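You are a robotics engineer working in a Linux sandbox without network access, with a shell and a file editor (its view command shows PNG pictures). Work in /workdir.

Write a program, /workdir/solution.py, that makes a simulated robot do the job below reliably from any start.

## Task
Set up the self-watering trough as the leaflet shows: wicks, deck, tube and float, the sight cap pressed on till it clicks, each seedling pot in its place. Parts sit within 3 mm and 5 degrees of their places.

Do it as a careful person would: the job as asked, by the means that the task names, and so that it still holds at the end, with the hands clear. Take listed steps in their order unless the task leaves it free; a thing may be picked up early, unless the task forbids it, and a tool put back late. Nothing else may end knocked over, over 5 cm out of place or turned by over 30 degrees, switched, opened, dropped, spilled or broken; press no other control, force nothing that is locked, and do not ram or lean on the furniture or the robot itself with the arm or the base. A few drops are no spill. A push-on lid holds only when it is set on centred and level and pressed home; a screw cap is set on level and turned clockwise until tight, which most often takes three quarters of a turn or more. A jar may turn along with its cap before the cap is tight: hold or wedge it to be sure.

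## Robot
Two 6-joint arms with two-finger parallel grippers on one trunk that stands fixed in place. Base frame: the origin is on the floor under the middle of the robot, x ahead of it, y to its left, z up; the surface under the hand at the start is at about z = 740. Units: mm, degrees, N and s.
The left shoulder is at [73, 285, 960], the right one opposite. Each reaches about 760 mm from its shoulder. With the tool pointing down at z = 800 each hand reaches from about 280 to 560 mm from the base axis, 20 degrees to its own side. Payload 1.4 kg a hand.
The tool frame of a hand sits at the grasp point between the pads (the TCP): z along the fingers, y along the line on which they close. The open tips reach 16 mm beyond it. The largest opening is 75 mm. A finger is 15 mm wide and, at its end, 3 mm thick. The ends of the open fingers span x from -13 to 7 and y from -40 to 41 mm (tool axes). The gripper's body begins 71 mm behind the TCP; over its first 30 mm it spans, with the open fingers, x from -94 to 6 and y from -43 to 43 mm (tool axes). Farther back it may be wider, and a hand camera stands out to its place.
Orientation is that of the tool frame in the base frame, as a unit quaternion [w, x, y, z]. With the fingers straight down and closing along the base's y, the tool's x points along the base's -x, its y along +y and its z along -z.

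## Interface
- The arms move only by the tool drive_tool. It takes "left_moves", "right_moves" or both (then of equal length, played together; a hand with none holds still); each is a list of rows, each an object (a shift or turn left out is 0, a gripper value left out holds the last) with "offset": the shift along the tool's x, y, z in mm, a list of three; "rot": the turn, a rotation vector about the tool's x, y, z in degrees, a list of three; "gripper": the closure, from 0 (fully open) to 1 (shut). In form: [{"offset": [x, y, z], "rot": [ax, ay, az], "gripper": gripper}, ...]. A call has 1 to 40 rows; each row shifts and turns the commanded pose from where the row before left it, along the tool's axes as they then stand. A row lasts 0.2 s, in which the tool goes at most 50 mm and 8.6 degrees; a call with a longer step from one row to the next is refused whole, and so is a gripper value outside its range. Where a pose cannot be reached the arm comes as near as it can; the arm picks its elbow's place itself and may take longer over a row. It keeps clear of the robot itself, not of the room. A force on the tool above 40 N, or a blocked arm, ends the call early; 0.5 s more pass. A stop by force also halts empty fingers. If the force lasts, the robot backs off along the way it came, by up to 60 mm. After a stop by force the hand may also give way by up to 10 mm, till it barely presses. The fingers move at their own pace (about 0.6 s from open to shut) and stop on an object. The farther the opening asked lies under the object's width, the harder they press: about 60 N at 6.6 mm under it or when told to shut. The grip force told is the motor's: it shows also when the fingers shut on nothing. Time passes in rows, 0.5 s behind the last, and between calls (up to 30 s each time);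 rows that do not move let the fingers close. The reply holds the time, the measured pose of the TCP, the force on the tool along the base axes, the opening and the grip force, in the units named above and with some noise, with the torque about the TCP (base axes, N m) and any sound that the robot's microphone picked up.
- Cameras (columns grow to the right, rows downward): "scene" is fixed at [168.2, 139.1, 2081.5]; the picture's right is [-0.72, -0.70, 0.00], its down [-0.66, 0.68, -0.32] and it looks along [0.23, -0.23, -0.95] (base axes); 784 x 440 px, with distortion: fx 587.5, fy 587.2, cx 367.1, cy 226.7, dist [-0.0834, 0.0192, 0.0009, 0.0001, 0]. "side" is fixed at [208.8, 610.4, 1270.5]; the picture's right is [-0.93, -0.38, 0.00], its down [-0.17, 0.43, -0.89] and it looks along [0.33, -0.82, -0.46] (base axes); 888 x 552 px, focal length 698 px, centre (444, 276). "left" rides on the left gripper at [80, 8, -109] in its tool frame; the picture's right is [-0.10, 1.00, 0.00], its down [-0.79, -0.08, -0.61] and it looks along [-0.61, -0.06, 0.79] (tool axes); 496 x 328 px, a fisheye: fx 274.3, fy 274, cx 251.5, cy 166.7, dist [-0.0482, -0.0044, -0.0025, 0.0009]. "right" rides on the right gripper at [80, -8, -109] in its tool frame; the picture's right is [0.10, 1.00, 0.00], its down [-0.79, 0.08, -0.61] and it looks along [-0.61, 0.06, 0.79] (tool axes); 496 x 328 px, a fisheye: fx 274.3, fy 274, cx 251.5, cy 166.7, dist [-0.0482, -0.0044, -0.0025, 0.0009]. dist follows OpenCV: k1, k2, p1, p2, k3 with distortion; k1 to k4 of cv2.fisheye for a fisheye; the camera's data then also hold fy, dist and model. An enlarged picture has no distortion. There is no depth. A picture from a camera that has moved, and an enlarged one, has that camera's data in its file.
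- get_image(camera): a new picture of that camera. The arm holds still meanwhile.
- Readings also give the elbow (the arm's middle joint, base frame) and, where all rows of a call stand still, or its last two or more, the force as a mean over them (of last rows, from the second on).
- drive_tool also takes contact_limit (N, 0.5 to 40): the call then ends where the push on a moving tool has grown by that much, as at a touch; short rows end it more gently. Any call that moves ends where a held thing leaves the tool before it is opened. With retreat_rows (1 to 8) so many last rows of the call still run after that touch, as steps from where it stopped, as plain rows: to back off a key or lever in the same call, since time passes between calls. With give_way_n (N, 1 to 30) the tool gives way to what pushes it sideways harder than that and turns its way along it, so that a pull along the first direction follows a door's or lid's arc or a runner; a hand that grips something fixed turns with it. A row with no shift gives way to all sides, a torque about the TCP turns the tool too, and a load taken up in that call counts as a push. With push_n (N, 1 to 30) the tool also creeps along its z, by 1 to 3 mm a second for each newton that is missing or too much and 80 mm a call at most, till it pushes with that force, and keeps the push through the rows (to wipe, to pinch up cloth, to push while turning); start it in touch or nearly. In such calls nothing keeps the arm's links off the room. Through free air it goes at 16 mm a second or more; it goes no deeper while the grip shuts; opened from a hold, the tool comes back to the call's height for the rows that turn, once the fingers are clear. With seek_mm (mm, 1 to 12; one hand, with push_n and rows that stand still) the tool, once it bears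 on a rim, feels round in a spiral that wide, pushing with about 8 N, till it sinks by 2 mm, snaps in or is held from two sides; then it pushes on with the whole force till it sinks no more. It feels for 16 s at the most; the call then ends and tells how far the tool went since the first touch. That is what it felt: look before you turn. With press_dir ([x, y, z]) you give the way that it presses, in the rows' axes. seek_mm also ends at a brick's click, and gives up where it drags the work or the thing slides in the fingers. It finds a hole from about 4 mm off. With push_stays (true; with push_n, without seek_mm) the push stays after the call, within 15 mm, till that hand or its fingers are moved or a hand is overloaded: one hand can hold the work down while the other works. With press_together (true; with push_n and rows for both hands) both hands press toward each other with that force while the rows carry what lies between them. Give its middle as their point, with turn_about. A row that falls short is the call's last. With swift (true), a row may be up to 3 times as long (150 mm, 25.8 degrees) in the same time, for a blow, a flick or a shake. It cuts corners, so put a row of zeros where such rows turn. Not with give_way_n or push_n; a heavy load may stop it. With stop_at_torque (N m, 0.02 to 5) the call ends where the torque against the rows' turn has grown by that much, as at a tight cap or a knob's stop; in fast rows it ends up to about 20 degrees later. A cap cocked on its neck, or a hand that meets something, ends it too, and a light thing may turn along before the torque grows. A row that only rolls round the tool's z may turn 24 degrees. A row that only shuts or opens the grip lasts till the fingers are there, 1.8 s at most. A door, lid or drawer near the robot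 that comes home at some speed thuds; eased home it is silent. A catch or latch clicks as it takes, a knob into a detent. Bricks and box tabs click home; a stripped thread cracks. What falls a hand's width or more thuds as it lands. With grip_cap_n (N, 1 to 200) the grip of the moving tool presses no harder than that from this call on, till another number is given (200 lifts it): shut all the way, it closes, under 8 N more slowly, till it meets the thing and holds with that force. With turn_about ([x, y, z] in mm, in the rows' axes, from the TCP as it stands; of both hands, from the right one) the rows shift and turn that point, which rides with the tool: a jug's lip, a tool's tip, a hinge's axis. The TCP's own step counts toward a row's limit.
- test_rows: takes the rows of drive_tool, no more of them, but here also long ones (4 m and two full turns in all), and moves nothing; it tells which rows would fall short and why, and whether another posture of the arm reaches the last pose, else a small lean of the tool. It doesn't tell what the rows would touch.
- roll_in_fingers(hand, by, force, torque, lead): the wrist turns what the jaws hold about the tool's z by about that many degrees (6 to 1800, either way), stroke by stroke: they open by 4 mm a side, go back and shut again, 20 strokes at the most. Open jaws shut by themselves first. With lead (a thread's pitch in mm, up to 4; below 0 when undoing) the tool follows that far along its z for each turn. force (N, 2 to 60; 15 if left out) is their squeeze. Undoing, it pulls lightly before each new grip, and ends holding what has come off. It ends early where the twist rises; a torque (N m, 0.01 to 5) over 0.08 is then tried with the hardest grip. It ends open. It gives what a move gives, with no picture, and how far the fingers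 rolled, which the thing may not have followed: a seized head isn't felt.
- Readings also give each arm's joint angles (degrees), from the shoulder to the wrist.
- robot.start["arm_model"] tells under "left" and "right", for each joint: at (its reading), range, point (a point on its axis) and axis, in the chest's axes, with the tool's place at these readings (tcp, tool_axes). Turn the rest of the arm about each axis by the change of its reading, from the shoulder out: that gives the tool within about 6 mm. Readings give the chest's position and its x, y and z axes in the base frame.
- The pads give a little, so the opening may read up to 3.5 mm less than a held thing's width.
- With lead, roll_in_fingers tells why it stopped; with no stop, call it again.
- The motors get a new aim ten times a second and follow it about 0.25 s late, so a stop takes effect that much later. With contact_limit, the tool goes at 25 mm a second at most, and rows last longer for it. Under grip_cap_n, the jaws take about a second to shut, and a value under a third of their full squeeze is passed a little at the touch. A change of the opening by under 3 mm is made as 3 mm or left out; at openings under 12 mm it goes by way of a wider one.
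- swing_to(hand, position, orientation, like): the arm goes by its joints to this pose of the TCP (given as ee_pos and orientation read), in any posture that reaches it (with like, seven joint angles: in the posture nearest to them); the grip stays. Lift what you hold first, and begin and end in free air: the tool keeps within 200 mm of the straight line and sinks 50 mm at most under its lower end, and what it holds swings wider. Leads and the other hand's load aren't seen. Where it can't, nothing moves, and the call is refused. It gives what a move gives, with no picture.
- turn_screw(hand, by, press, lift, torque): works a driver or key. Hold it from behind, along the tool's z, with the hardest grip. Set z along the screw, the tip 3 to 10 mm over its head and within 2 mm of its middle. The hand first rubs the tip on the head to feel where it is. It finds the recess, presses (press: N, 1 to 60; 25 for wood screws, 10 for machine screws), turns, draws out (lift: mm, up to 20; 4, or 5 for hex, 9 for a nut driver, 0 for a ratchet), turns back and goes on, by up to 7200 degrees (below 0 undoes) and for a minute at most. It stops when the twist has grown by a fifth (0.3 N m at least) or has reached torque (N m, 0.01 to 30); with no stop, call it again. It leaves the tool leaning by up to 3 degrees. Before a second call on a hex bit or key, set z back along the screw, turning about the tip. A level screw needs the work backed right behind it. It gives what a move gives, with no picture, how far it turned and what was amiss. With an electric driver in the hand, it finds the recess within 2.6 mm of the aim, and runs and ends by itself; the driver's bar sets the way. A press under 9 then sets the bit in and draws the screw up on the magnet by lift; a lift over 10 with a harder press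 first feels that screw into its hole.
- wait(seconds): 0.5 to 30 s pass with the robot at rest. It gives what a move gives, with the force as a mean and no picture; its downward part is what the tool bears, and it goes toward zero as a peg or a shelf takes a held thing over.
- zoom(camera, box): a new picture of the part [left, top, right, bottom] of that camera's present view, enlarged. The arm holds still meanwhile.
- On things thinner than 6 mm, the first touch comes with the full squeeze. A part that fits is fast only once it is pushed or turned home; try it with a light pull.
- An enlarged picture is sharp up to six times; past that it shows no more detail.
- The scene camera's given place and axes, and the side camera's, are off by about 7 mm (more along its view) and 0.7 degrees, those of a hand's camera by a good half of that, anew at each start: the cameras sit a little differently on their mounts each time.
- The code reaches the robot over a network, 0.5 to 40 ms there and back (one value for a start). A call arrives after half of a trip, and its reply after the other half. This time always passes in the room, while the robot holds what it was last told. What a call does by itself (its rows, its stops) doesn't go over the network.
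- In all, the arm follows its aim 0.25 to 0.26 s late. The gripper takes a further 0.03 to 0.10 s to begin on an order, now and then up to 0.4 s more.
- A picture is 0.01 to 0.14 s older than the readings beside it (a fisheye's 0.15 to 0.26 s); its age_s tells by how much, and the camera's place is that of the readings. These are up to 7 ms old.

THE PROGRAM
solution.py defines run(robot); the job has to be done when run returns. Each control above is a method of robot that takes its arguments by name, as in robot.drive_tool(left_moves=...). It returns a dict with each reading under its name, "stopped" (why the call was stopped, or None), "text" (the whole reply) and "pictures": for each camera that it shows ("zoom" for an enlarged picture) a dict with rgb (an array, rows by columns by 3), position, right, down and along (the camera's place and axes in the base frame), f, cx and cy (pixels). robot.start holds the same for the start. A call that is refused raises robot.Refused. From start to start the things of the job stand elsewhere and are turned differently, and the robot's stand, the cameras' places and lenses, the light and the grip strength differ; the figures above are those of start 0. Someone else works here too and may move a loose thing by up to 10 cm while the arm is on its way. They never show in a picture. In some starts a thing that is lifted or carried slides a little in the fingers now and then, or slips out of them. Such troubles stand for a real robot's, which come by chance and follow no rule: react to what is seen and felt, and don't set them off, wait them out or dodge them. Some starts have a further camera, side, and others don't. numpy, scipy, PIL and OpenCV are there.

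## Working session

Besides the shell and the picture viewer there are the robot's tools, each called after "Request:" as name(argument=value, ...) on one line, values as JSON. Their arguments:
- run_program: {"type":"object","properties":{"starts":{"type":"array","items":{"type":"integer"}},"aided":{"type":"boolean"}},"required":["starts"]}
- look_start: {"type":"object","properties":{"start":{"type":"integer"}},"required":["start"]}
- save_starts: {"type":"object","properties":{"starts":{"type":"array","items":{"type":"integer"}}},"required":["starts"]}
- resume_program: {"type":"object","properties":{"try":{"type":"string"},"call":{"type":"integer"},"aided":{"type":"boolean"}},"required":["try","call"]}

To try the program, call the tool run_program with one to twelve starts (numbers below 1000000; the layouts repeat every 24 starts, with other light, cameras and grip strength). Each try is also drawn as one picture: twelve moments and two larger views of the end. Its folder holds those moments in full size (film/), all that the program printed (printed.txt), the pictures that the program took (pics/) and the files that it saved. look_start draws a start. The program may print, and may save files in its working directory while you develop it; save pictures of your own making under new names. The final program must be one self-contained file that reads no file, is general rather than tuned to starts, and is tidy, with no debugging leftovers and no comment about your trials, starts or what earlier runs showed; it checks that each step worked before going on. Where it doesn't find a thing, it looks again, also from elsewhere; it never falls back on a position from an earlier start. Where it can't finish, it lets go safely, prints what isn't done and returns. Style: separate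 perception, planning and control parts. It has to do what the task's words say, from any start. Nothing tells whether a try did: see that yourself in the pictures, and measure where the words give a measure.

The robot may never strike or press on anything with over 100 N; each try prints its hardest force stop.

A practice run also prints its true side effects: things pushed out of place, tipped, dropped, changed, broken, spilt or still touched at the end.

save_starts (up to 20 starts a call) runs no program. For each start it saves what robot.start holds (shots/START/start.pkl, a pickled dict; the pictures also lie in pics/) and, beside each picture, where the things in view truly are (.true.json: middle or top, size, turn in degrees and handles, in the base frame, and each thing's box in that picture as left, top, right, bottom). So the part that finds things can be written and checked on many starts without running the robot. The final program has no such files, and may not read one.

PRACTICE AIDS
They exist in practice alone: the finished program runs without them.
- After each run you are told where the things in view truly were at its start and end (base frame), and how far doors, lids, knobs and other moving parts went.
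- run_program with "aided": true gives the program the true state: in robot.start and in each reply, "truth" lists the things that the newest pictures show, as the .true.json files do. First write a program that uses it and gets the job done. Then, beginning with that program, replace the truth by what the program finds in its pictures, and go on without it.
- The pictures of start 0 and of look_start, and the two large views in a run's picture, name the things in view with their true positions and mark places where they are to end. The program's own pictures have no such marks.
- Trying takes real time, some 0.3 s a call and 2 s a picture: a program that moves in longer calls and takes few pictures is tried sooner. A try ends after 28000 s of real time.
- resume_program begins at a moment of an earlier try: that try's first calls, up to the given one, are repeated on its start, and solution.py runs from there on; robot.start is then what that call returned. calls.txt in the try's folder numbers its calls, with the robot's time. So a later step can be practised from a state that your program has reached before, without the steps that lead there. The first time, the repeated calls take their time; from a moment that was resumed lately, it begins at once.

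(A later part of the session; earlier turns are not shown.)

```bash
cd /workdir; cat src/a_geometry.py src/b_parts.py
```

```text
"""Sets up the self-watering trough: wicks, deck, tube, float, sight cap and seedling pots.

Units are mm, N and s; angles are in degrees where they are named, in radians inside twists.
The file has five parts: geometry and part models, perception, planning, control, and the job.
"""
import functools
import itertools

import cv2
import numpy as np
from scipy import ndimage
from scipy.spatial import ConvexHull
from scipy.spatial.transform import Rotation

# ======================================================================================
# Geometry
# ======================================================================================

UP = np.array([0.0, 0.0, 1.0])
DEG = np.pi / 180


def unit(v):
    v = np.asarray(v, float)
    return v / np.maximum(np.linalg.norm(v, axis=-1, keepdims=True), 1e-12)


def rot(v):
    """Rotation matrix of a rotation vector (radians)."""
    return cv2.Rodrigues(np.asarray(v, float))[0]


def about(axis, angle):
    """Rotation matrices about the x (0), y (1) or z (2) axis for an array of angles."""
    angle = np.asarray(angle, float) * DEG
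    i, j = (axis + 1) % 3, (axis + 2) % 3
    R = np.zeros(angle.shape + (3, 3))
    R[..., axis, axis] = 1
    R[..., i, i] = R[..., j, j] = np.cos(angle)
    R[..., j, i], R[..., i, j] = np.sin(angle), -np.sin(angle)
    return R


def rotvec(R):
    return Rotation.from_matrix(R).as_rotvec()


def frame(R=None, t=(0, 0, 0)):
    """A pose, or an array of poses, as 4 x 4 matrices."""
    R, t = np.eye(3) if R is None else R, np.asarray(t, float)
    T = np.zeros(np.broadcast_shapes(R.shape[:-2], t.shape[:-1]) + (4, 4))
    T[..., :3, :3], T[..., :3, 3], T[..., 3, 3] = R, t, 1
    return T


def inv(T):
    return frame(T[:3, :3].T, -T[:3, :3].T @ T[:3, 3])


def apply(T, X):
    return np.asarray(X, float) @ T[:3, :3].T + T[:3, 3]


def shifted(T, d):
    """The pose T moved by d along the axes that it is given in."""
    return frame(T[..., :3, :3], T[..., :3, 3] + d)


def twisted(T, d):
    """The pose T shifted by d[:3] and turned by d[3:], both along its own axes."""
    return T @ frame(rot(d[3:]), d[:3])


def twist_between(A, B):
    D = inv(A) @ B
    return np.r_[D[:3, 3], rotvec(D[:3, :3])]


def adjoint(T):
    """Takes a twist along the axes of T to the axes of the frame that T is given in."""
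    R = T[:3, :3]
    return np.block([[R, np.cross(T[:3, 3], R.T).T], [np.zeros((3, 3)), R]])


def variances(shift, turn):
    """Covariance of a twist from its standard deviations in mm and degrees."""
    return np.diag(np.r_[np.broadcast_to(shift, 3), np.broadcast_to(turn, 3) * DEG] ** 2)


def level_variances(T, shift, turn):
    """The same for deviations along the base's axes, as a twist of the pose T."""
    R = np.kron(np.eye(2), T[:3, :3].T)
    return R @ variances(shift, turn) @ R.T


def blend(A, B, s):
    return twisted(A, s * twist_between(A, B))


def flat_pose(x, y, z, yaw=0.0):
    return frame(about(2, yaw), (x, y, z))


def heading(v):
    return np.arctan2(v[1], v[0]) / DEG


def direction(angle):
    return np.array([np.cos(angle * DEG), np.sin(angle * DEG), 0.0])


def wrap(angle):
    return (angle + 180) % 360 - 180


def angle_between(a, b):
    return np.arccos(np.clip(unit(a) @ unit(b), -1, 1)) / DEG


def turn_onto(a, b):
    """The smallest rotation that takes direction a to direction b."""
    return rot(unit(np.cross(a, b)) * angle_between(a, b) * DEG)


def tool_rotation(azimuth, tilt):
    """Fingers down and closing level; the hand's camera faces `azimuth`, the tips lean that way by `tilt`."""
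    return about(2, azimuth) @ about(1, -np.asarray(tilt)) @ np.diag([-1.0, 1.0, -1.0])


def hull(points):
    """Planes (outward normal, offset) of the convex hull of the points."""
    return np.unique(np.round(ConvexHull(points).equations, 5), axis=0)


def box(xs, ys, zs):
    return hull(list(itertools.product(xs, ys, zs)))


def ring_points(r, z, x=0.0, n=20):
    a = np.arange(n) * 2 * np.pi / n
    return np.c_[x + r * np.cos(a), r * np.sin(a), np.full(n, z)]


def drum(r0, z0, r1, z1, x=0.0):
    return hull(np.vstack([ring_points(r0, z0, x), ring_points(r1, z1, x)]))


def ray_span(planes, start, step, grow):
    """Where the rays start + s * step enter and leave a convex solid that is grown by `grow`."""
    gap = grow - (start @ planes[:, :3].T + planes[:, 3])
    rate = step @ planes[:, :3].T
    rate = np.where(np.abs(rate) < 1e-9, 1e-9, rate)
    s = gap / rate
    return np.where(rate < 0, s, -np.inf).max(1), np.where(rate > 0, s, np.inf).min(1)


class Arm:
    """Kinematics of one arm. Joint angles turn the same way for both arms here."""

    SHOULDER, UPPER, FORE, WRIST = (20, 0, 0), (0, 0, 264), (245, 0, 60), (0, 0, -74)
    TOOL = np.array([44.0, 0.0, 166.3])
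    FLIP = np.diag([-1.0, 1.0, -1.0])

    def __init__(self, model, chest):
        self.base = np.array([*model["point"][0][:2], model["point"][1][2]]) + chest
        self.sign = np.sign(model["axis"][0][2])
        self.limits = np.sort([self.angles(end) for end in np.array(model["range"]).T], axis=0)

    def angles(self, reading):
        q = np.asarray(reading, float)[[0, 1, 3, 4, 5, 6]] - (0, 0, 0, 0, 90, 0)
        return q * (self.sign, 1, 1, 1, self.sign, self.sign)

    def chain(self, q):
        """The tool's pose, and a point and the axis of each joint."""
        turn = about(2, q[..., 0])
        pitch = turn @ about(1, q[..., 1] + q[..., 2] + q[..., 3] - 180)
        shoulder = self.base + turn @ self.SHOULDER
        elbow = shoulder + turn @ about(1, q[..., 1]) @ self.UPPER
        bend = elbow + turn @ about(1, q[..., 1] + q[..., 2] - 90) @ self.FORE
        wrist = bend + pitch @ self.WRIST
        R = pitch @ about(0, -q[..., 4]) @ about(2, -q[..., 5]) @ self.FLIP
        points = [np.broadcast_to(self.base, wrist.shape), shoulder, elbow, bend, wrist, wrist]
        axes = [turn[..., 2], turn[..., 1], turn[..., 1], turn[..., 1], -pitch[..., 0], R[..., 2]]
        return frame(R, wrist + R @ self.TOOL), np.stack(points, -2), np.stack(axes, -2)

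    def pose(self, q):
        return self.chain(np.asarray(q, float))[0]

    def jacobian(self, q):
        """The tool's twist, along its own axes, for a degree of each joint."""
        T, points, axes = self.chain(q)
        return np.vstack([T[:3, :3].T @ np.cross(axes, T[:3, 3] - points).T, T[:3, :3].T @ axes.T]) * DEG

    def solve(self, T):
        """Joint angles for tool poses, and how many degrees they keep from the limits (below 0: out of reach)."""
        R = T[..., :3, :3]
        wrist = T[..., :3, 3] - R @ self.TOOL - self.base
        q1 = np.arctan2(wrist[..., 1], wrist[..., 0]) / DEG
        M = about(2, -q1) @ R @ self.FLIP
        pitch = np.arctan2(M[..., 0, 2], M[..., 2, 2]) / DEG
        q5 = np.arcsin(np.clip(M[..., 1, 2], -1, 1)) / DEG
        q6 = -np.arctan2(M[..., 1, 0], M[..., 1, 1]) / DEG
        link = about(1, pitch) @ self.WRIST
        r = np.hypot(wrist[..., 0], wrist[..., 1]) - self.SHOULDER[0] - link[..., 0]
        z = wrist[..., 2] - link[..., 2]
        upper, fore, span = self.UPPER[2], np.linalg.norm(self.FORE), np.hypot(r, z)
        bent = np.arccos(np.clip((span ** 2 - upper ** 2 - fore ** 2) / (2 * upper * fore), -1, 1))
        q2 = (np.arctan2(r, z) - np.arctan2(fore * np.sin(bent), upper + fore * np.cos(bent))) / DEG
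        q3 = (bent + np.arctan2(self.FORE[2], self.FORE[0])) / DEG
        q = np.stack([q1, q2, q3, pitch + 180 - q2 - q3, q5, q6], -1)
        slack = np.minimum(q - self.limits[0], self.limits[1] - q).min(-1)
        return q, np.minimum(slack, (upper + fore - span - 3) / 2)


class Shape:
    """A rigid thing: convex solids with holes, and the edges by which it is seen.

    An edge's cue is a weighting of log red, green and blue that is higher on the edge's
    `inside`; a cue of zeros stands for a change of any kind. An edge with a `facing`
    counts only for cameras on that side of it.
    """

    def __init__(self):
        self.solids = []
        self.cones = []
        self.edges = np.zeros((0, 15))
        self.centre, self.radius = np.zeros(3), 0.0

    def solid(self, planes, *holes):
        self.solids.append((planes, holes))
        return self

    def bound(self, centre, radius):
        self.centre, self.radius = np.array(centre, float), radius
        return self

    def _add(self, points, *rest):
        parts = [np.broadcast_to(np.asarray(a, float), points.shape) for a in (points, *rest)]
        self.edges = np.vstack([self.edges, np.hstack(parts)])

    def line(self, a, b, inside, cue, step=6.0, facing=(0, 0, 0)):
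        a, b = np.array(a, float), np.array(b, float)
        n = max(2, int(round(np.linalg.norm(b - a) / step)))
        self._add(a + np.outer((np.arange(n) + 0.5) / n, b - a), unit(b - a), inside, cue, facing)

    def rectangle(self, hx, hy, z, inside, cue, step=6.0, facing=(0, 0)):
        """A level rectangle; `inside` and `facing` are given as (outward, upward)."""
        for out, half, spacing in (((0, hy, 0), (hx, 0, 0), step), ((hx, 0, 0), (0, hy, 0), step / 2)):
            for middle in (np.array(out), -np.array(out)):
                sides = [unit(middle) * v[0] + UP * v[1] for v in (inside, facing)]
                self.line(middle - half + UP * z, middle + half + UP * z, sides[0], cue, spacing, sides[1])

    def circle(self, r, z, inside, cue, x=0.0, n=24, facing=(0, 0)):
        """A level circle; `inside` and `facing` are given as (outward, upward)."""
        out = ring_points(1.0, 0.0, n=n)
        self._add(out * r + (x, 0, z), np.cross(UP, out), out * inside[0] + UP * inside[1], cue,
                  out * facing[0] + UP * facing[1])

    def turned(self, profile, cue, *holes):
        """A body of revolution with the (radius, height) corners given from below, seen by its outline."""
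        corners = np.array([(0, profile[0][1]), *profile, (0, profile[-1][1])], float)
        runs = unit(np.diff(corners, axis=0))
        normals = runs[:, ::-1] * (1, -1)
        for (r0, z0), (r1, z1) in zip(profile, profile[1:]):
            if z1 > z0:
                self.solid(drum(r0, z0, r1, z1), *holes)
                self.cones.append((r0, z0, r1, z1, np.array(cue, float), int(np.clip((z1 - z0) / 2, 1, 14))))
        for (r, z), below, above, run in zip(profile, normals, normals[1:], runs[1:]):
            if below @ run < 0:
                for away in (below, above):
                    self.circle(r, z, -below - above, cue, n=int(np.clip(3 * r, 24, 48)), facing=-away)
        return self

    def edges_from(self, eye):
        """Edge samples as rows (point, tangent, inside, cue) for a camera at `eye`."""
        rows = [self.edges[((eye - self.edges[:, :3]) * self.edges[:, 12:]).sum(1) >= 0, :12]]
        for r0, z0, r1, z1, cue, n in self.cones:
            slope = (r1 - r0) / (z1 - z0)
            c = (r0 + slope * (eye[2] - z0)) / max(np.hypot(eye[0], eye[1]), 1e-6)
            if abs(c) >= 0.98:
                continue
            s = (np.arange(n)[:, None] + 0.5) / n
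            for side in (1, -1):
                out = direction(heading(eye) + side * np.arccos(c) / DEG)
                points = out * (r0 + s * (r1 - r0)) + UP * (z0 + s * (z1 - z0))
                rows.append(np.hstack([points, np.tile(np.r_[unit(out * slope + UP), -out, cue], (n, 1))]))
        return np.vstack(rows)

    def hides(self, points, eye, grow):
        """Which of the points the shape hides from the eye (both in the shape's frame)."""
        step = eye - points
        s = np.clip(((self.centre - points) * step).sum(1) / (step * step).sum(1), 0, 1)
        near = np.linalg.norm(points + s[:, None] * step - self.centre, axis=1) < self.radius + max(grow, 0)
        hidden = np.zeros(len(points), bool)
        for planes, holes in self.solids:
            k = np.flatnonzero(near & ~hidden)
            if not len(k):
                break
            a, b = ray_span(planes, points[k], step[k], grow)
            a, b = np.maximum(a, 0), np.minimum(b, 1)
            hit = a < b
            for hole in holes:
                c, d = ray_span(hole, points[k], step[k], -grow)
                hit &= (c > a) | (d < b)
            hidden[k] = hit
        return hidden


# ======================================================================================
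# Models of the parts and of the hand
# ======================================================================================

TABLE = 740.0
ANY = np.zeros(3)
LIGHT = np.ones(3) / 3
RED = np.array([1.0, -0.7, -0.3])
WOOD = np.array([0.6, 0.2, -0.8])
POT_CUES = {"pink": (1.0, -1.3, 0.3), "yellow": (0.4, 0.4, -0.8), "blue": (-0.9, 0.0, 0.9)}

WICK_SEATS = (-98.0, -40.0, 40.0)        # along the trough, whose +x end takes the tube
TUBE_SEAT = 98.0
POT_SEATS = {"pink": -98.0, "yellow": -40.0, "blue": 40.0}      # as the leaflet shows them
FLOOR, SOCKET_TOP, LEDGE, RIM = 8.4, 18.4, 50.0, 62.0
PLATE = 4.0                              # the deck's thickness
LEAFLET_DEPTH, LEAFLET_TOP = 134.0, 265.0
FINGER = [(16, -5, 2.6), (1.5, -18, 5.3), (-12, -30, 7.6), (-37.5, -57, 18.3), (-57, -92, 26)]    # z, back edge, thickness


def trough_shape():
    s = Shape().bound((0, 0, 31), 145)
    s.solid(box((-134, 134), (-39, 39), (1, LEDGE - 0.5)), box((-127.1, 127.1), (-32.1, 32.1), (FLOOR - 0.1, 80)))
    flare = [(i * x, j * y, z) for i in (1, -1) for j in (1, -1) for x, y, z in ((128, 33, 40), (134.9, 39.9, 72))]
    s.solid(box((-134, 134), (-39, 39), (LEDGE - 0.5, RIM - 0.7)), hull(flare))
    s.rectangle(133.8, 38.8, RIM - 0.8, (-1, -1), ANY, facing=(-1, 0))
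    s.rectangle(132.3, 37.3, RIM - 0.3, (1, 0), LIGHT, facing=(1, -0.25))
    s.rectangle(127.05, 32.1, LEDGE - 0.4, (1, 0), LIGHT, 9, facing=(-1, 0))
    s.rectangle(129.95, 35.1, LEDGE + 0.1, (-1, 0), LIGHT, 9, facing=(-1, 0))
    s.rectangle(126.6, 31.85, FLOOR, (-1, 0), LIGHT, 9, facing=(-1, 0))
    for i, j in itertools.product((1, -1), repeat=2):
        for away in ((-i, 0, 0), (0, -j, 0)):
            s.line((134.2 * i, 39.1 * j, 6), (134.2 * i, 39.1 * j, 58), (-i, -j, 0), ANY, facing=away)
    for x, inner in [(x, 8.95) for x in WICK_SEATS] + [(TUBE_SEAT, 13.85)]:
        s.solid(drum(inner + 2.3, FLOOR, inner + 2.3, SOCKET_TOP, x), drum(inner + 0.2, 0, inner + 0.2, 30, x))
        s.circle(inner, SOCKET_TOP, (1, 0), LIGHT, x, 16, facing=(-1, 0.1))
        s.circle(inner + 2.45, SOCKET_TOP, (-1, 0), LIGHT, x, 16, facing=(1, 0))
    return s


def deck_shape():
    holes = [(x, 21.25) for x in WICK_SEATS] + [(TUBE_SEAT, 12.85)]
    s = Shape().bound((0, 0, 10), 136)
    s.solid(box((-129, 129), (-34, 34), (0, PLATE)), *[drum(r + 0.2, -8, r + 0.2, 12, x) for x, r in holes])
    s.solid(box((-6, 6), (-16, 16), (0, 29)))
    s.rectangle(129, 34.05, PLATE, (-1, 0), LIGHT, 8)
    for x, r in holes:
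        s.circle(r, PLATE, (1, 0), LIGHT, x, 32)
    return s


def block_shape():
    s = Shape().bound((0, 0, 8), 120).solid(box((-115, 115), (-22, 22), (0, 17)))
    s.rectangle(115, 22, 17, (-1, 0), WOOD, facing=(-1, 0))
    s.rectangle(115, 22, 0, (-1, 1), WOOD, facing=(1, 0))
    return s


def leaflet_shape():
    """The leaning card, from the middle of its lower edge on; x runs along that edge."""
    corners = [(-210, 0, 1), (210, 0, 1), (210, LEAFLET_DEPTH, LEAFLET_TOP), (-210, LEAFLET_DEPTH, LEAFLET_TOP)]
    s = Shape().bound((0, 67, 132), 260).solid(hull(corners + [(x, y + 2, z - 1) for x, y, z in corners]))
    for a, b, inside, step in ((0, 1, (0, 1, 0), 7), (1, 2, (-1, 0, 0), 12), (3, 0, (1, 0, 0), 12)):
        s.line(corners[a], corners[b], inside, ANY, step)
    return s


def wick_shape():
    return Shape().bound((0, 0, 18), 20).turned([(5.4, 0), (7, 2.8), (7, 33.2), (5.4, 36)], RED)


def tube_shape():
    s = Shape().bound((0, 0, 35), 38).turned([(12, 0), (12, 70)], ANY, drum(9.1, -8, 9.1, 78))
    for z, face in ((0, -1), (70, 1)):
        s.circle(8.85, z, (1, 0), LIGHT, n=32, facing=(0, face))
    s.circle(12, 70, (-1, 0), ANY, n=32, facing=(1, 0))
    return s


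def float_shape():
    s = Shape().bound((0, 0, 44), 46).turned([(6.1, 0), (8.05, 3.2), (8.05, 20.2), (2.86, 23.3)], ANY)
    s.circle(8.05, 20.2, (-1, 1), LIGHT, n=32, facing=(1, 0))
    return s.turned([(2.86, 23.3), (2.86, 62.5), (4.3, 62.5), (6.44, 65.25), (6.44, 85.25), (4.3, 88)], RED)


def cap_shape(line):
    """The collar and the two rings on the glass, which look `line` mm wide."""
    s = Shape().bound((0, 0, 25), 30).turned([(15, 0), (15, 10.95)], ANY, drum(12, -8, 12, 20))
    s.circle(12.23, 0, (1, 0), LIGHT, n=32, facing=(0, -1))
    for z, side in itertools.product((25.2, 41.1), (1, -1)):
        s.circle(13.25, z + side * line / 2, (0, side), LIGHT, n=32, facing=(1, 0))
    if line > 2:
        s.cones.append((13.25, 14, 13.25, 48, ANY, 10))
    return s


def pot_shape(colour):
    s = Shape().bound((0, 0, 25), 36).turned([(17.2, 0), (19.7, 30), (25, 30), (25, 50.1)], POT_CUES[colour])
    s.circle(25, 50.1, (-1, 0), LIGHT, n=32, facing=(1, 0))
    s.circle(22.93, 50.1, (1, 0), LIGHT, n=32, facing=(-1, 0))
    return s


def finger_outline(gap):
    """The fingers' dark outline as the hand's camera sees it, in the tool frame."""
    lines = [((5.84, 2.9, 14.5), (5.78, 6.86, -7.5), (0, -1, 0), 0), ((6.12, 9.34, -16.5), (6.06, 18.24, -37.5), (0, -1, 0), 0),
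             ((6.5, 0.3, 14.0), (6.5, 1.5, 14.0), (-1, 0, -1), 0), ((-17.9, 0.12, 1.5), (-44.1, 1.9, -27.5), (0, 1, 0), 30),
             ((-5.4, 0.12, 15.0), (-11.8, 0.12, 8.5), (0, 1, 0), 30), ((3.5, 0.12, 15.6), (-3.5, 0.12, 15.6), (0, 1, 0), 60)]
    s = Shape()
    for side, (a, b, inside, least_gap) in itertools.product((1, -1), lines):
        if gap > least_gap:
            ends = (np.array([a, b]) + (0, gap / 2, 0)) * (1, side, 1)
            s.line(*ends, np.array(inside) * (1, side, 1), -LIGHT, min(2.0, np.linalg.norm(ends[1] - ends[0]) / 4))
    return s


def finger_points(gap, side):
    """Corners of one finger's convex pieces in the tool frame."""
    pieces = [[(x, y, z) for z, back, thick in part for x in (6.3, back) for y in (0, thick)]
              for part in (FINGER[:3], FINGER[2:])]
    return [(np.array(piece, float) + (0, gap / 2, 0)) * (1, side, 1) for piece in pieces]


@functools.lru_cache(None)
def hand_shape(gap):
    s = Shape().bound((-40, 0, -60), 150)
    for side in (1, -1):
        for piece in finger_points(gap, side):
            s.solid(hull(piece))
    return s.solid(box((-94, 8), (-46, 46), (-101, -56)))


def hand_balls(gap):
    """Balls (x, y, z, radius) in the tool frame that outline the fingers, the body and the camera."""
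    z, back, thick = np.array(FINGER).T
    balls = []
    for level in (16, 11, 6, 1, -5, -11, -17, -23, -30, -37, -44, -51, -57):
        x0, y1 = np.interp(-level, -z, back), np.interp(-level, -z, thick)
        across = np.linspace(x0, 6.3, int(np.ceil((6.3 - x0) / 12)) + 1)
        corners = [(x, y1) for x in across] + [(x0, 0), (6.3, 0)]
        balls += [(x, side * (gap / 2 + y), level, max(0, -level - 20) / 12) for x, y in corners for side in (1, -1)]
    balls += [(x, y, -76, 17) for x in (-82, -56, -30, -4) for y in (-32, 0, 32)]
    balls += [(x, 0, -117, 12) for x in (5, 25, 45, 62)] + [(85, -7, -116, 21), (85, 7, -116, 21)]
    return np.array(balls + [(-44, 0, -110, 34), (-44, 0, -160, 36)], float)


class Grasp:
    """A way to hold a part: the tool's pose in the part's frame and the width between the pads."""

    PAD = np.array([0.0, 0.0, 10.0])      # the middle of the pads' bearing part, in the tool frame

    def __init__(self, R, height, width, penalty):
        self.pose, self.width, self.penalty = frame(R, height * UP - R @ self.PAD), width, penalty


def side_grasps(height, width, tilts, best=20, penalty=0.0, azimuths=(0,)):
    return [Grasp(tool_rotation(azimuth, tilt), height, width, penalty + ((abs(tilt) - best) / 25) ** 2)
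            for azimuth in azimuths for tilt in tilts]


def end_grasps(length, penalty):
    """For a part that lies: a pad on each of its ends."""
    return [Grasp(about(0, turn), length / 2, length, penalty) for turn in (90, -90)]


class Kind:
    """What the program knows of a sort of part.

    `steps` are the (radius, top) of a round part, which may spin freely about its axis;
    `slabs` are the (x, y, half length, half width, top) of the others.
    """

    def __init__(self, name, shape, grasps=(), steps=(), slabs=(), squeeze=15, reversible=False, two_ended=False, far_shape=None):
        self.name, self.shape, self.grasps, self.squeeze = name, shape, grasps, squeeze
        self.steps, self.slabs = steps, slabs
        self.reversible, self.two_ended = reversible, two_ended      # either end will do; the ends look nearly alike
        self.round, self.far_shape, self.screen, self.evidence = bool(steps), far_shape or shape, shape, 0.4
        self.height = max(row[-1] for row in steps or slabs)
        self.radius = max(r for r, _ in steps) if steps else max(np.hypot(abs(x) + a, abs(y) + b) for x, y, a, b, _ in slabs)

    def turned_round(self, T):
        """The pose T with the part's ends changed over, by half a turn about the upright through its middle."""
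        middle = frame(None, apply(T, UP * self.height / 2))
        return middle @ frame(about(2, 180)) @ inv(middle) @ T

    def prisms(self, T):
        """Upright prisms (x, y, yaw, half length, half width, rounding, top) that enclose the part at pose T."""
        rows = [(*apply(T, (x, y, 0))[:2], heading(T[:3, 0]), a, b, 0, T[2, 3] + top) for x, y, a, b, top in self.slabs]
        lean = np.hypot(*T[:2, 2])
        for r, top in self.steps:
            ends = apply(T, [(0, 0, 0), (0, 0, top)])
            half = max(top * lean / 2 - 0.6 * r * lean, 0)
            rows.append((*ends.mean(0)[:2], heading(T[:3, 2]), half, 0, r, ends[:, 2].max() + r * lean))
        return rows

    def corners(self):
        """Points whose hull encloses the part."""
        if self.round:
            return np.vstack([ring_points(r, z, n=12) for r, top in self.steps for z in (0, top)])
        return np.array([(x + i * a, y + j * b, z) for x, y, a, b, top in self.slabs
                         for i in (1, -1) for j in (1, -1) for z in (0, top)], float)

    def balls(self):
        """Balls that outline the part in its own frame."""
        if self.round:
            r, top = self.steps[0]
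            return np.array([(0, 0, z, r) for z in np.linspace(r, max(top - r, r), 5)], float)
        _, _, a, b, _ = self.slabs[0]
        return np.array([(x, y, 3, 3) for x in np.linspace(3 - a, a - 3, 19) for y in np.linspace(3 - b, b - 3, 5)])


UPRIGHT = (0, 8, 15, 22, 29, 35, 40, 45, 50, 55)
WALLS = [(0, 0, 135, 40, SOCKET_TOP)] + [
    wall for s in (1, -1) for wall in ((0, 38 * s, 135, 2, RIM), (133 * s, 0, 2, 40, RIM),
                                       (0, 36 * s, 135, 4, LEDGE), (131 * s, 0, 4, 40, LEDGE))]
TROUGH = Kind("trough", trough_shape(), slabs=WALLS, two_ended=True)
LEAFLET = Kind("leaflet", leaflet_shape(), slabs=[(0, 67, 210, 67, 0), (0, LEAFLET_DEPTH, 210, 0, LEAFLET_TOP)])
BLOCK = Kind("parts block", block_shape(), slabs=[(0, 0, 115, 22, 17)])
WICK = Kind("wick", wick_shape(), side_grasps(22, 14, UPRIGHT) + side_grasps(28, 14, UPRIGHT, penalty=0.7)
            + side_grasps(31, 14, UPRIGHT[4:], penalty=3),
            steps=[(7, 36)], reversible=True)
DECK = Kind("deck", deck_shape(), side_grasps(16, 12, UPRIGHT, azimuths=(90, -90))
            + side_grasps(17, 32, (-15, 0, 10, 20, 30, 40), 10, 1.5, (0, 180)),
            slabs=[(0, 0, 129, 34, PLATE), (0, 0, 6, 16, 29)], squeeze=40, two_ended=True)
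TUBE = Kind("tube", tube_shape(), side_grasps(58, 24, UPRIGHT), steps=[(12, 70)], squeeze=25, reversible=True)
FLOAT = Kind("float", float_shape(), side_grasps(76, 13, UPRIGHT), steps=[(8, 88)])
CAP = Kind("sight cap", cap_shape(0.74), side_grasps(28, 26.5, UPRIGHT + (60, 65, 70), 35) + end_grasps(50, 2)
           + side_grasps(38, 26.5, (45, 50, 55), 35, 0.5) + side_grasps(28, 26.5, (90, 105, 120, 130, 140, -45, -60, -75, -90, -105, -120), 90, 0.5),
           steps=[(15, 50)], squeeze=35, two_ended=True, far_shape=cap_shape(3.4))
POTS = {colour: Kind(colour + " pot", pot_shape(colour), side_grasps(43, 50, UPRIGHT), steps=[(25, 50), (20, 94)], squeeze=20)
        for colour in POT_SEATS}
```

```bash
cd /workdir; cat src/c_edges.py src/d_belief.py src/e_teyes.py
```

```text
# ======================================================================================
# Perception: fitting a shape's edges to a picture
# ======================================================================================

class View:
    """An enlarged (pinhole) picture and the pose of its camera as the robot tells it."""

    def __init__(self, picture):
        self.rgb = np.asarray(picture["rgb"])
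        self.f, self.centre = picture["f"], np.array([picture["cx"], picture["cy"]]) - 0.5
        self.told = camera_pose(picture)
        self.size = np.array(self.rgb.shape[1::-1])
        self.log = np.log(self.rgb.astype(np.float32) + 20)
        self._slopes = {}

    def project(self, X):
        return self.centre + self.f * X[..., :2] / np.maximum(X[..., 2:], 1.0)

    def rays(self, pixels):
        pixels = np.asarray(pixels, float)
        return np.concatenate([(pixels - self.centre) / self.f, np.ones(pixels.shape[:-1] + (1,))], -1)

    def holds(self, pixels, border=3):
        return ((pixels >= border) & (pixels <= self.size - 1 - border)).all(-1)

    def slopes(self, blur):
        """Gradients of the log colours, scaled so that a step gives its height."""
        if blur not in self._slopes:
            soft = cv2.GaussianBlur(self.log, (0, 0), blur)
            gain = np.sqrt(2 * np.pi * (blur ** 2 + 0.8)) / 8
            self._slopes[blur] = [cv2.Sobel(soft, -1, dx, 1 - dx, scale=gain) for dx in (1, 0)]
        return self._slopes[blur]

    def response(self, pixels, normals, cues, blur):
        """The strength of the expected edge at the pixels; the last axes run over the edge samples."""
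        at = np.ascontiguousarray(pixels, np.float32).reshape(-1, len(normals), 2)
        gx, gy = (cv2.remap(g, at, None, cv2.INTER_LINEAR) for g in self.slopes(blur))
        n, cues = normals.astype(np.float32), cues.astype(np.float32)
        across = gx * n[:, :1] + gy * n[:, 1:]
        along = gy * n[:, :1] - gx * n[:, 1:]
        signed = np.einsum("mnc,nc->mn", across, cues) - 0.6 * np.abs(np.einsum("mnc,nc->mn", along, cues))
        free = ~cues.any(1)
        if free.any():
            power = [np.sqrt(np.einsum("mnc,mnc->mn", g[:, free], g[:, free]) / 3) for g in (across, along)]
            signed[:, free] = power[0] - 0.8 * power[1]
        return signed


def camera_pose(picture):
    axes = np.array([picture[k] for k in ("right", "down", "along")], float).T
    return frame(Rotation.from_matrix(axes).as_matrix(), picture["position"])


class Samples:
    """The visible edge samples of a shape at the pose T (in the camera's frame)."""

    def __init__(self, view, shape, T, screens):
        eye = inv(T)[:3, 3]
        rows = shape.edges_from(eye)
        X = apply(T, rows[:, :3])
        keep = (X[:, 2] > 20) & view.holds(view.project(X))
        keep[keep] = ~shape.hides(rows[keep, :3], eye, -0.25)
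        unscreened = keep.sum()
        for other, pose, grow in screens:
            back = inv(pose)
            keep[keep] = ~other.hides(apply(back, X[keep]), back[:3, 3], grow)
        self.seen = keep.sum() / max(unscreened, 1)
        rows, X = rows[keep], X[keep]
        pixels = view.project(X)
        tangent = view.project(X + 0.1 * rows[:, 3:6] @ T[:3, :3].T) - pixels
        normals = unit(tangent[:, ::-1] * (1, -1))
        inside = ((view.project(X + 0.1 * unit(rows[:, 6:9]) @ T[:3, :3].T) - pixels) * normals).sum(1)
        scale = 0.1 * view.f / X[:, 2]
        clear = (np.abs(inside) > 0.12 * scale) & (np.linalg.norm(tangent, axis=1) > 0.1 * scale)
        self.points, self.cues, self.pixels = rows[clear, :3], rows[clear, 9:], pixels[clear]
        self.normals = (normals * np.sign(inside)[:, None])[clear]
        X = X[clear]
        self.scale = view.f / X[:, 2]
        moves = [np.broadcast_to(a, X.shape) for a in T[:3, :3].T]
        moves += [np.cross(a, X - T[:3, 3]) for a in T[:3, :3].T]
        moves = np.stack(moves, -1)
        self.jacobian = (moves[:, :2] - (X[:, :2] / X[:, 2:])[:, :, None] * moves[:, 2:]) * self.scale[:, None, None]

    def __len__(self):
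        return len(self.points)


class Fit:
    """A shape's pose in a picture: the twist from `pose` that the edges ask for is inv(info) @ pull."""

    def __init__(self, pose, info, pull, samples, found, score):
        self.pose, self.info, self.pull = pose, info, pull
        self.count, self.seen = len(samples), samples.seen      # edge samples, and the share that nothing screens
        self.found, self.score = found, score                   # the share that lies on edges, and how well

    def blurred(self, covariance):
        """The same fit, trusted no further than this covariance."""
        soften = np.linalg.inv(np.eye(6) + self.info @ covariance)
        self.info, self.pull = soften @ self.info, soften @ self.pull
        return self

    def surprise(self, T, covariance):
        """The squared distance, in standard deviations, from an expected pose."""
        pull = self.info @ twist_between(T, self.pose) + self.pull
        step = np.linalg.solve(np.eye(6) + self.info @ covariance, pull)
        return step @ covariance @ step


def saturate(response):
    return response / (np.abs(response) + 0.15)


def search_poses(view, shape, T, root, screens, rng):
    """Annealed random search round T; `root` is the square root of the twist's covariance."""
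    samples = Samples(view, shape, T, screens)
    if len(samples) < 8:
        return []
    some = rng.permutation(len(samples))[:140]
    points, normals, cues = samples.points[some], samples.normals[some], samples.cues[some]
    spread = np.sqrt(np.mean(np.sum((samples.jacobian[some] @ root) ** 2, axis=(1, 2))))
    if spread < 1.5:
        return [T]
    extent = np.linalg.norm(samples.pixels.std(0))
    _, gains, axes = np.linalg.svd((samples.jacobian[some] @ root).reshape(-1, 6), full_matrices=False)
    gains = gains / np.sqrt(len(some))
    blurs = [b for b in (12, 8, 5, 3, 2) if b <= max(2, min(spread / 1.5, extent / 4))]
    z = rng.standard_normal((int(np.clip(60 * (spread / blurs[0]) ** 2, 1000, 6000)), 6)) * 1.3
    z[0] = 0
    for blur in blurs[:1] + blurs + [2]:
        d = z @ root.T
        local = points @ Rotation.from_rotvec(d[:, 3:]).as_matrix().transpose(0, 2, 1) + d[:, None, :3]
        score = saturate(view.response(view.project(apply(T, local)), normals, cues, blur)).mean(1)
        order = np.argsort(0.004 * (z ** 2).sum(1) - score)
        best = z[order[:40]]
        jitter = np.minimum(0.5, 0.7 * blur / np.maximum(gains, 1e-6))
        z = np.vstack([best, np.repeat(best, 20, 0) + (rng.standard_normal((800, 6)) * jitter) @ axes])
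    chosen = []
    for candidate in best:
        if all(np.linalg.norm(gains * (axes @ (candidate - c))) > 2.0 for c in chosen):
            chosen.append(candidate)
    return [twisted(T, root @ c) for c in chosen[:3]]


def edge_offsets(view, samples, reach):
    """For each sample the offset (px) along its normal to the likeliest edge, and that edge's strength."""
    steps = np.arange(-reach, reach + 0.25, 0.5)
    at = samples.pixels + steps[:, None, None] * samples.normals
    tangents = samples.normals[:, ::-1] * (1, -1)
    profile = sum(view.response(at + s * tangents, samples.normals, samples.cues, 0.8) for s in (-1.5, 0, 1.5)) / 3
    peak = np.zeros(profile.shape, bool)
    peak[1:-1] = (profile[1:-1] >= profile[:-2]) & (profile[1:-1] > profile[2:])
    worth = np.where(peak, profile, 0) * np.exp(-1.5 * (steps / reach) ** 2)[:, None]
    k, n = np.clip(worth.argmax(0), 1, len(steps) - 2), np.arange(len(samples))
    before, top, after = profile[k - 1, n], profile[k, n], profile[k + 1, n]
    fraction = np.clip((after - before) / np.maximum(2 * (2 * top - before - after), 1e-6), -0.5, 0.5)
    return steps[k] + 0.5 * fraction, np.where(peak[k, n], np.maximum(top, 0), 0)


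def refine_pose(view, shape, T, prior, prior_info, screens):
    """Robust least squares on the edges, from the pose T on. Edges of one cue share an unknown bias."""
    for reach in (6, 4, 3, 3):
        samples = Samples(view, shape, T, screens)
        if len(samples) < 8:
            return None
        offsets, strength = edge_offsets(view, samples, reach)
        group = np.unique(samples.cues @ (1, 2, 4), return_inverse=True)[1]
        A = np.c_[np.einsum("ni,nik->nk", samples.normals, samples.jacobian), np.eye(group.max() + 1)[group]]
        noise = np.hypot(0.35, 0.12 * samples.scale)
        trust = np.clip((strength - 0.03) / 0.08, 0, 1)
        known = np.eye(A.shape[1]) / (0.8 * noise.mean()) ** 2
        known[:6, :6] = prior_info
        back, d = np.r_[twist_between(T, prior), np.zeros(A.shape[1] - 6)], np.zeros(A.shape[1])
        for width in (reach / 1.5, reach / 2.5, reach / 3.5, reach / 3.5):
            weight = trust / noise ** 2 / (1 + ((offsets - A @ d) / np.maximum(width, 1.5 * noise)) ** 2) ** 2
            weight *= min(1.0, 40 / len(samples))
            info = A.T @ (A * weight[:, None])
            d = np.linalg.solve(info + known, A.T @ (weight * offsets) + known @ back)
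        T, left = twisted(T, d[:6]), offsets - A @ d
    close = np.exp(-0.5 * (left / (2 * noise)) ** 2)
    found = float(np.mean((np.abs(left) < 2.5 * noise) & (trust > 0.4)))
    back = twist_between(T, prior)
    score = float(np.mean(close * saturate(strength))) - 0.002 * back @ prior_info @ back
    info = info[:6, :6] - info[:6, 6:] @ np.linalg.solve((info + known)[6:, 6:], info[6:, :6])
    return Fit(T, info, A[:, :6].T @ (weight * left), samples, found, score)


def fit_shape(view, shape, T, covariance, screens=()):
    """The best fit of a shape that is expected at T (camera frame) with this covariance of its twist."""
    covariance = covariance + np.diag([1e-4] * 3 + [1e-8] * 3)
    root, prior_info = np.linalg.cholesky(covariance), np.linalg.inv(covariance)
    starts = search_poses(view, shape, T, root, screens, np.random.default_rng(0))
    fits = [refine_pose(view, shape, start, T, prior_info, screens) for start in starts]
    return max((f for f in fits if f), key=lambda f: f.score, default=None)


# ======================================================================================
# Perception: one joint estimate of where the parts, the cameras and the hands truly are
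# ======================================================================================

class Belief:
    """The covariance of all estimated frames, as in an extended Kalman filter."""

    def __init__(self):
        self.P = np.zeros((0, 0))
        self.nodes = []

    def add(self, node, covariance):
        n = len(self.P)
        node.at = slice(n, n + len(covariance))
        self.P = np.pad(self.P, (0, len(covariance)))
        self.P[node.at, node.at] = covariance
        self.nodes.append(node)

    def relation(self, viewer, node):
        """The node's pose in the viewer's frame, and how its twist depends on the state."""
        T = inv(viewer.pose) @ node.pose
        return T, node.jacobian() - adjoint(inv(T)) @ viewer.jacobian()

    def expect(self, viewer, node):
        T, G = self.relation(viewer, node)
        return T, G @ self.P @ G.T

    def update(self, viewer, node, fit):
        total = np.zeros(len(self.P))
        for _ in range(3):
            T, G = self.relation(viewer, node)
            gain = self.P @ G.T @ np.linalg.inv(np.eye(6) + fit.info @ G @ self.P @ G.T)
            step = gain @ (fit.info @ (twist_between(T, fit.pose) + G @ total) + fit.pull) - total
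            total += step
            for other in self.nodes:
                other.correct(step[other.at])
        self.P -= gain @ fit.info @ G @ self.P
        self.P = (self.P + self.P.T) / 2


class Node:
    """An uncertain frame that rides on its parent (None: the base frame)."""

    def __init__(self, belief, parent, local, covariance):
        self.belief, self.parent, self.local = belief, parent, local
        belief.add(self, covariance)

    @property
    def pose(self):
        return self.parent.pose @ self.local if self.parent else self.local

    def jacobian(self):
        J = adjoint(inv(self.local)) @ self.parent.jacobian() if self.parent else np.zeros((6, len(self.belief.P)))
        J[:, self.at] = np.eye(6)
        return J

    def correct(self, step):
        self.local = twisted(self.local, step)

    def put(self, parent, local, covariance):
        """Start the estimate afresh."""
        self.parent, self.local = parent, local
        self.belief.P[self.at, :] = self.belief.P[:, self.at] = 0
        self.doubt(covariance)

    def doubt(self, covariance):
        self.belief.P[self.at, self.at] += covariance


class ToolNode:
    """A hand's true tool frame: the readings plus a lasting offset and a changing play in each joint."""

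    OFFSET = np.array([1.2, 1.5, 1.5, 2.0, 2.0, 2.0])
    PLAY = np.array([0.2, 0.15, 0.2, 0.4, 0.4, 0.5])

    def __init__(self, belief, arm, told, q):
        self.belief, self.arm, self.told, self.q = belief, arm, told, q
        self.state = np.zeros(12)
        belief.add(self, np.diag(np.r_[self.OFFSET, self.PLAY] ** 2))

    @property
    def error(self):
        return self.state[:6] + self.state[6:]

    @property
    def pose(self):
        return self.told @ inv(self.arm.pose(self.q)) @ self.arm.pose(self.q + self.error)

    def jacobian(self):
        J = np.zeros((6, len(self.belief.P)))
        J[:, self.at] = np.tile(self.arm.jacobian(self.q + self.error), 2)
        return J

    def correct(self, step):
        self.state += step

    def moved(self, told, q):
        travel = np.abs(q - self.q)
        keep = np.r_[np.ones(6), np.exp(-(travel + 0.1 * travel.max() + 0.05) / 1.5)]
        drift = np.minimum(travel.max(), 30) / 30 * (0.25 * self.PLAY) ** 2
        P = self.belief.P
        P[self.at, :] *= keep[:, None]
        P[:, self.at] *= keep
        P[self.at, self.at] += np.diag(np.r_[drift, (1 - keep[6:] ** 2) * self.PLAY ** 2])
        self.state *= keep
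        self.told, self.q = told, q

    def told_for(self, pose):
        """What the readings will be when the tool truly is at this pose."""
        q = self.arm.solve(pose)[0]
        return pose @ inv(self.arm.pose(q)) @ self.arm.pose(q - self.error)


class Camera(Node):
    """A camera, with the lens of its plain picture for aiming enlarged ones."""

    def __init__(self, robot, name, belief, tool=None):
        self.robot, self.name, self.lens = robot, name, robot.start["pictures"][name]
        self.size = np.array(np.shape(self.lens["rgb"])[1::-1])
        self.mount = inv(tool.told) @ camera_pose(self.lens) if tool else camera_pose(self.lens)
        spread = variances((3, 3, 5.5), 0.3) if tool else variances((7, 7, 12), 0.7)
        super().__init__(belief, tool, self.mount, spread)

    def lens_pixels(self, X):
        """Where points (camera frame) lie in the plain picture."""
        k, r = self.lens.get("dist", np.zeros(4)), np.maximum(np.hypot(X[:, 0], X[:, 1]), 1e-9)
        a = np.arctan2(r, X[:, 2]) if self.lens.get("model") == "fisheye" else r / X[:, 2]
        a = a * (1 + k[0] * a ** 2 + k[1] * a ** 4)
        return self.lens["f"] * X[:, :2] * (a / r)[:, None] + (self.lens["cx"], self.lens["cy"])

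    def zoom(self, low, high):
        low = np.clip(low, 0, self.size - 40)
        high = np.clip(high, low + 40, self.size)
        reply = self.robot.zoom(camera=self.name, box=[int(v) for v in (*low, *high)])
        view = View(reply["pictures"]["zoom"])
        if self.parent:
            self.parent.told = view.told @ inv(self.mount)
        return view

    def look_at(self, points, margin):
        """An enlarged picture of these points (base frame) and `margin` mm round them."""
        X = apply(inv(self.pose), points)
        X = np.vstack([X + margin * np.array(d) for d in ((1, 0, 0), (-1, 0, 0), (0, 1, 0), (0, -1, 0))])
        X[:, 2] = np.maximum(X[:, 2], np.abs(X[:, :2]).max(1) / 1.3)
        pixels = self.lens_pixels(X)
        return self.zoom(pixels.min(0), pixels.max(0))




# ======================================================================================
# Perception: asking the cameras
# ======================================================================================

class Eyes:
    """Takes pictures and brings the bench up to date from them."""

    def __init__(self, robot, bench, hands):
        self.bench, self.belief, self.hands = bench, bench.belief, hands
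        self.scene = Camera(robot, "scene", Belief())
        self.overhead = self.last_survey = None

    def survey(self):
        """Looks over the whole table with the scene camera, in tiles that are fine enough for the small parts."""
        n = int(np.clip(np.ceil((self.scene.pose[2, 3] - TABLE) / self.scene.lens["f"] / 1.3), 2, 4))
        tile = self.scene.size / n
        view = plan_view([self.scene.zoom(tile * corner - tile / 30, tile * corner + tile * 31 / 30)
                          for corner in itertools.product(range(n), repeat=2)])
        self.overhead = self.overhead or Node(self.belief, None, view.told, variances((7, 7, 12), 0.7))
        self.last_survey = self.bench.survey(self.overhead, view, [hand.outline() for hand in self.hands])
        self.map_clutter()

    def map_clutter(self):
        self.last_survey.eye = self.overhead.pose
        self.bench.clutter = Clutter(self.last_survey)

    def find_fingers(self, hand):
        """Measures where the hand's camera sits from the outline of the empty fingers."""
        view = hand.camera.look_at(apply(hand.pose, [(0, 0, 12), (-10, 0, -40)]), hand.gap / 2 + 14)
        fit = fit_shape(view, finger_outline(hand.gap), *self.belief.expect(hand.camera, hand.tool))
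        if fit and fit.found > 0.6:
            self.belief.update(hand.camera, hand.tool, fit)
        return bool(fit) and fit.found > 0.6

    def picture(self, hand, things, margin):
        """A picture that shows the things whole."""
        return hand.camera.look_at(np.vstack([apply(t.pose, t.kind.corners()) for t in things]), margin)

    def screens(self, hand, thing):
        """What may hide the thing from the hand's camera."""
        back, others = inv(hand.camera.pose), [t for t in self.bench.things if t.state != "lost" and t is not thing]
        doubt = [0.6 + 2 * np.sqrt(np.trace(self.belief.expect(thing, t)[1][:3, :3]) / 3) for t in others]
        return [(hand_shape(round(hand.gap * 2) / 2), back @ hand.pose, 0.8)] + [
            (t.kind.screen, back @ t.pose, min(grow, 3)) for t, grow in zip(others, doubt)
            if np.linalg.norm(t.middle - thing.middle) < 220 + t.kind.radius]

    def measure(self, hand, view, thing):
        """Fits the thing in a picture. True: found; False: it isn't there; None: too little of it is in sight."""
        screens = self.screens(hand, thing)
        T, covariance = self.belief.expect(hand.camera, thing)
        samples = Samples(view, thing.kind.shape, T, screens)
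        if len(samples) < 14:
            return None
        for shaken in (thing.shake(), 12 * thing.shake()):
            fit = fit_shape(view, thing.kind.shape, T, 1.5 * covariance + shaken, screens)
            if fit and fit.count >= 14 and fit.found >= thing.kind.evidence:
                fit.blurred(variances(0.08, 0.08))
                if fit.surprise(T, covariance) > 20:
                    thing.doubt(shaken)
                self.belief.update(hand.camera, thing, fit)
                return True
        return False

    def check_ends(self, hand, view, thing):
        """Turns the thing's estimate round if the picture shows it the other way round."""
        screens, back = self.screens(hand, thing), inv(hand.camera.pose)
        covariance = 1.5 * self.belief.expect(hand.camera, thing)[1] + thing.shake()
        poses = thing.pose, thing.kind.turned_round(thing.pose)
        fits = [fit_shape(view, thing.kind.shape, back @ pose, covariance, screens) for pose in poses]
        if fits[1] and fits[1].score > (fits[0].score if fits[0] else 0) + 0.03:
            thing.rest(poses[1], 6, 3)
```

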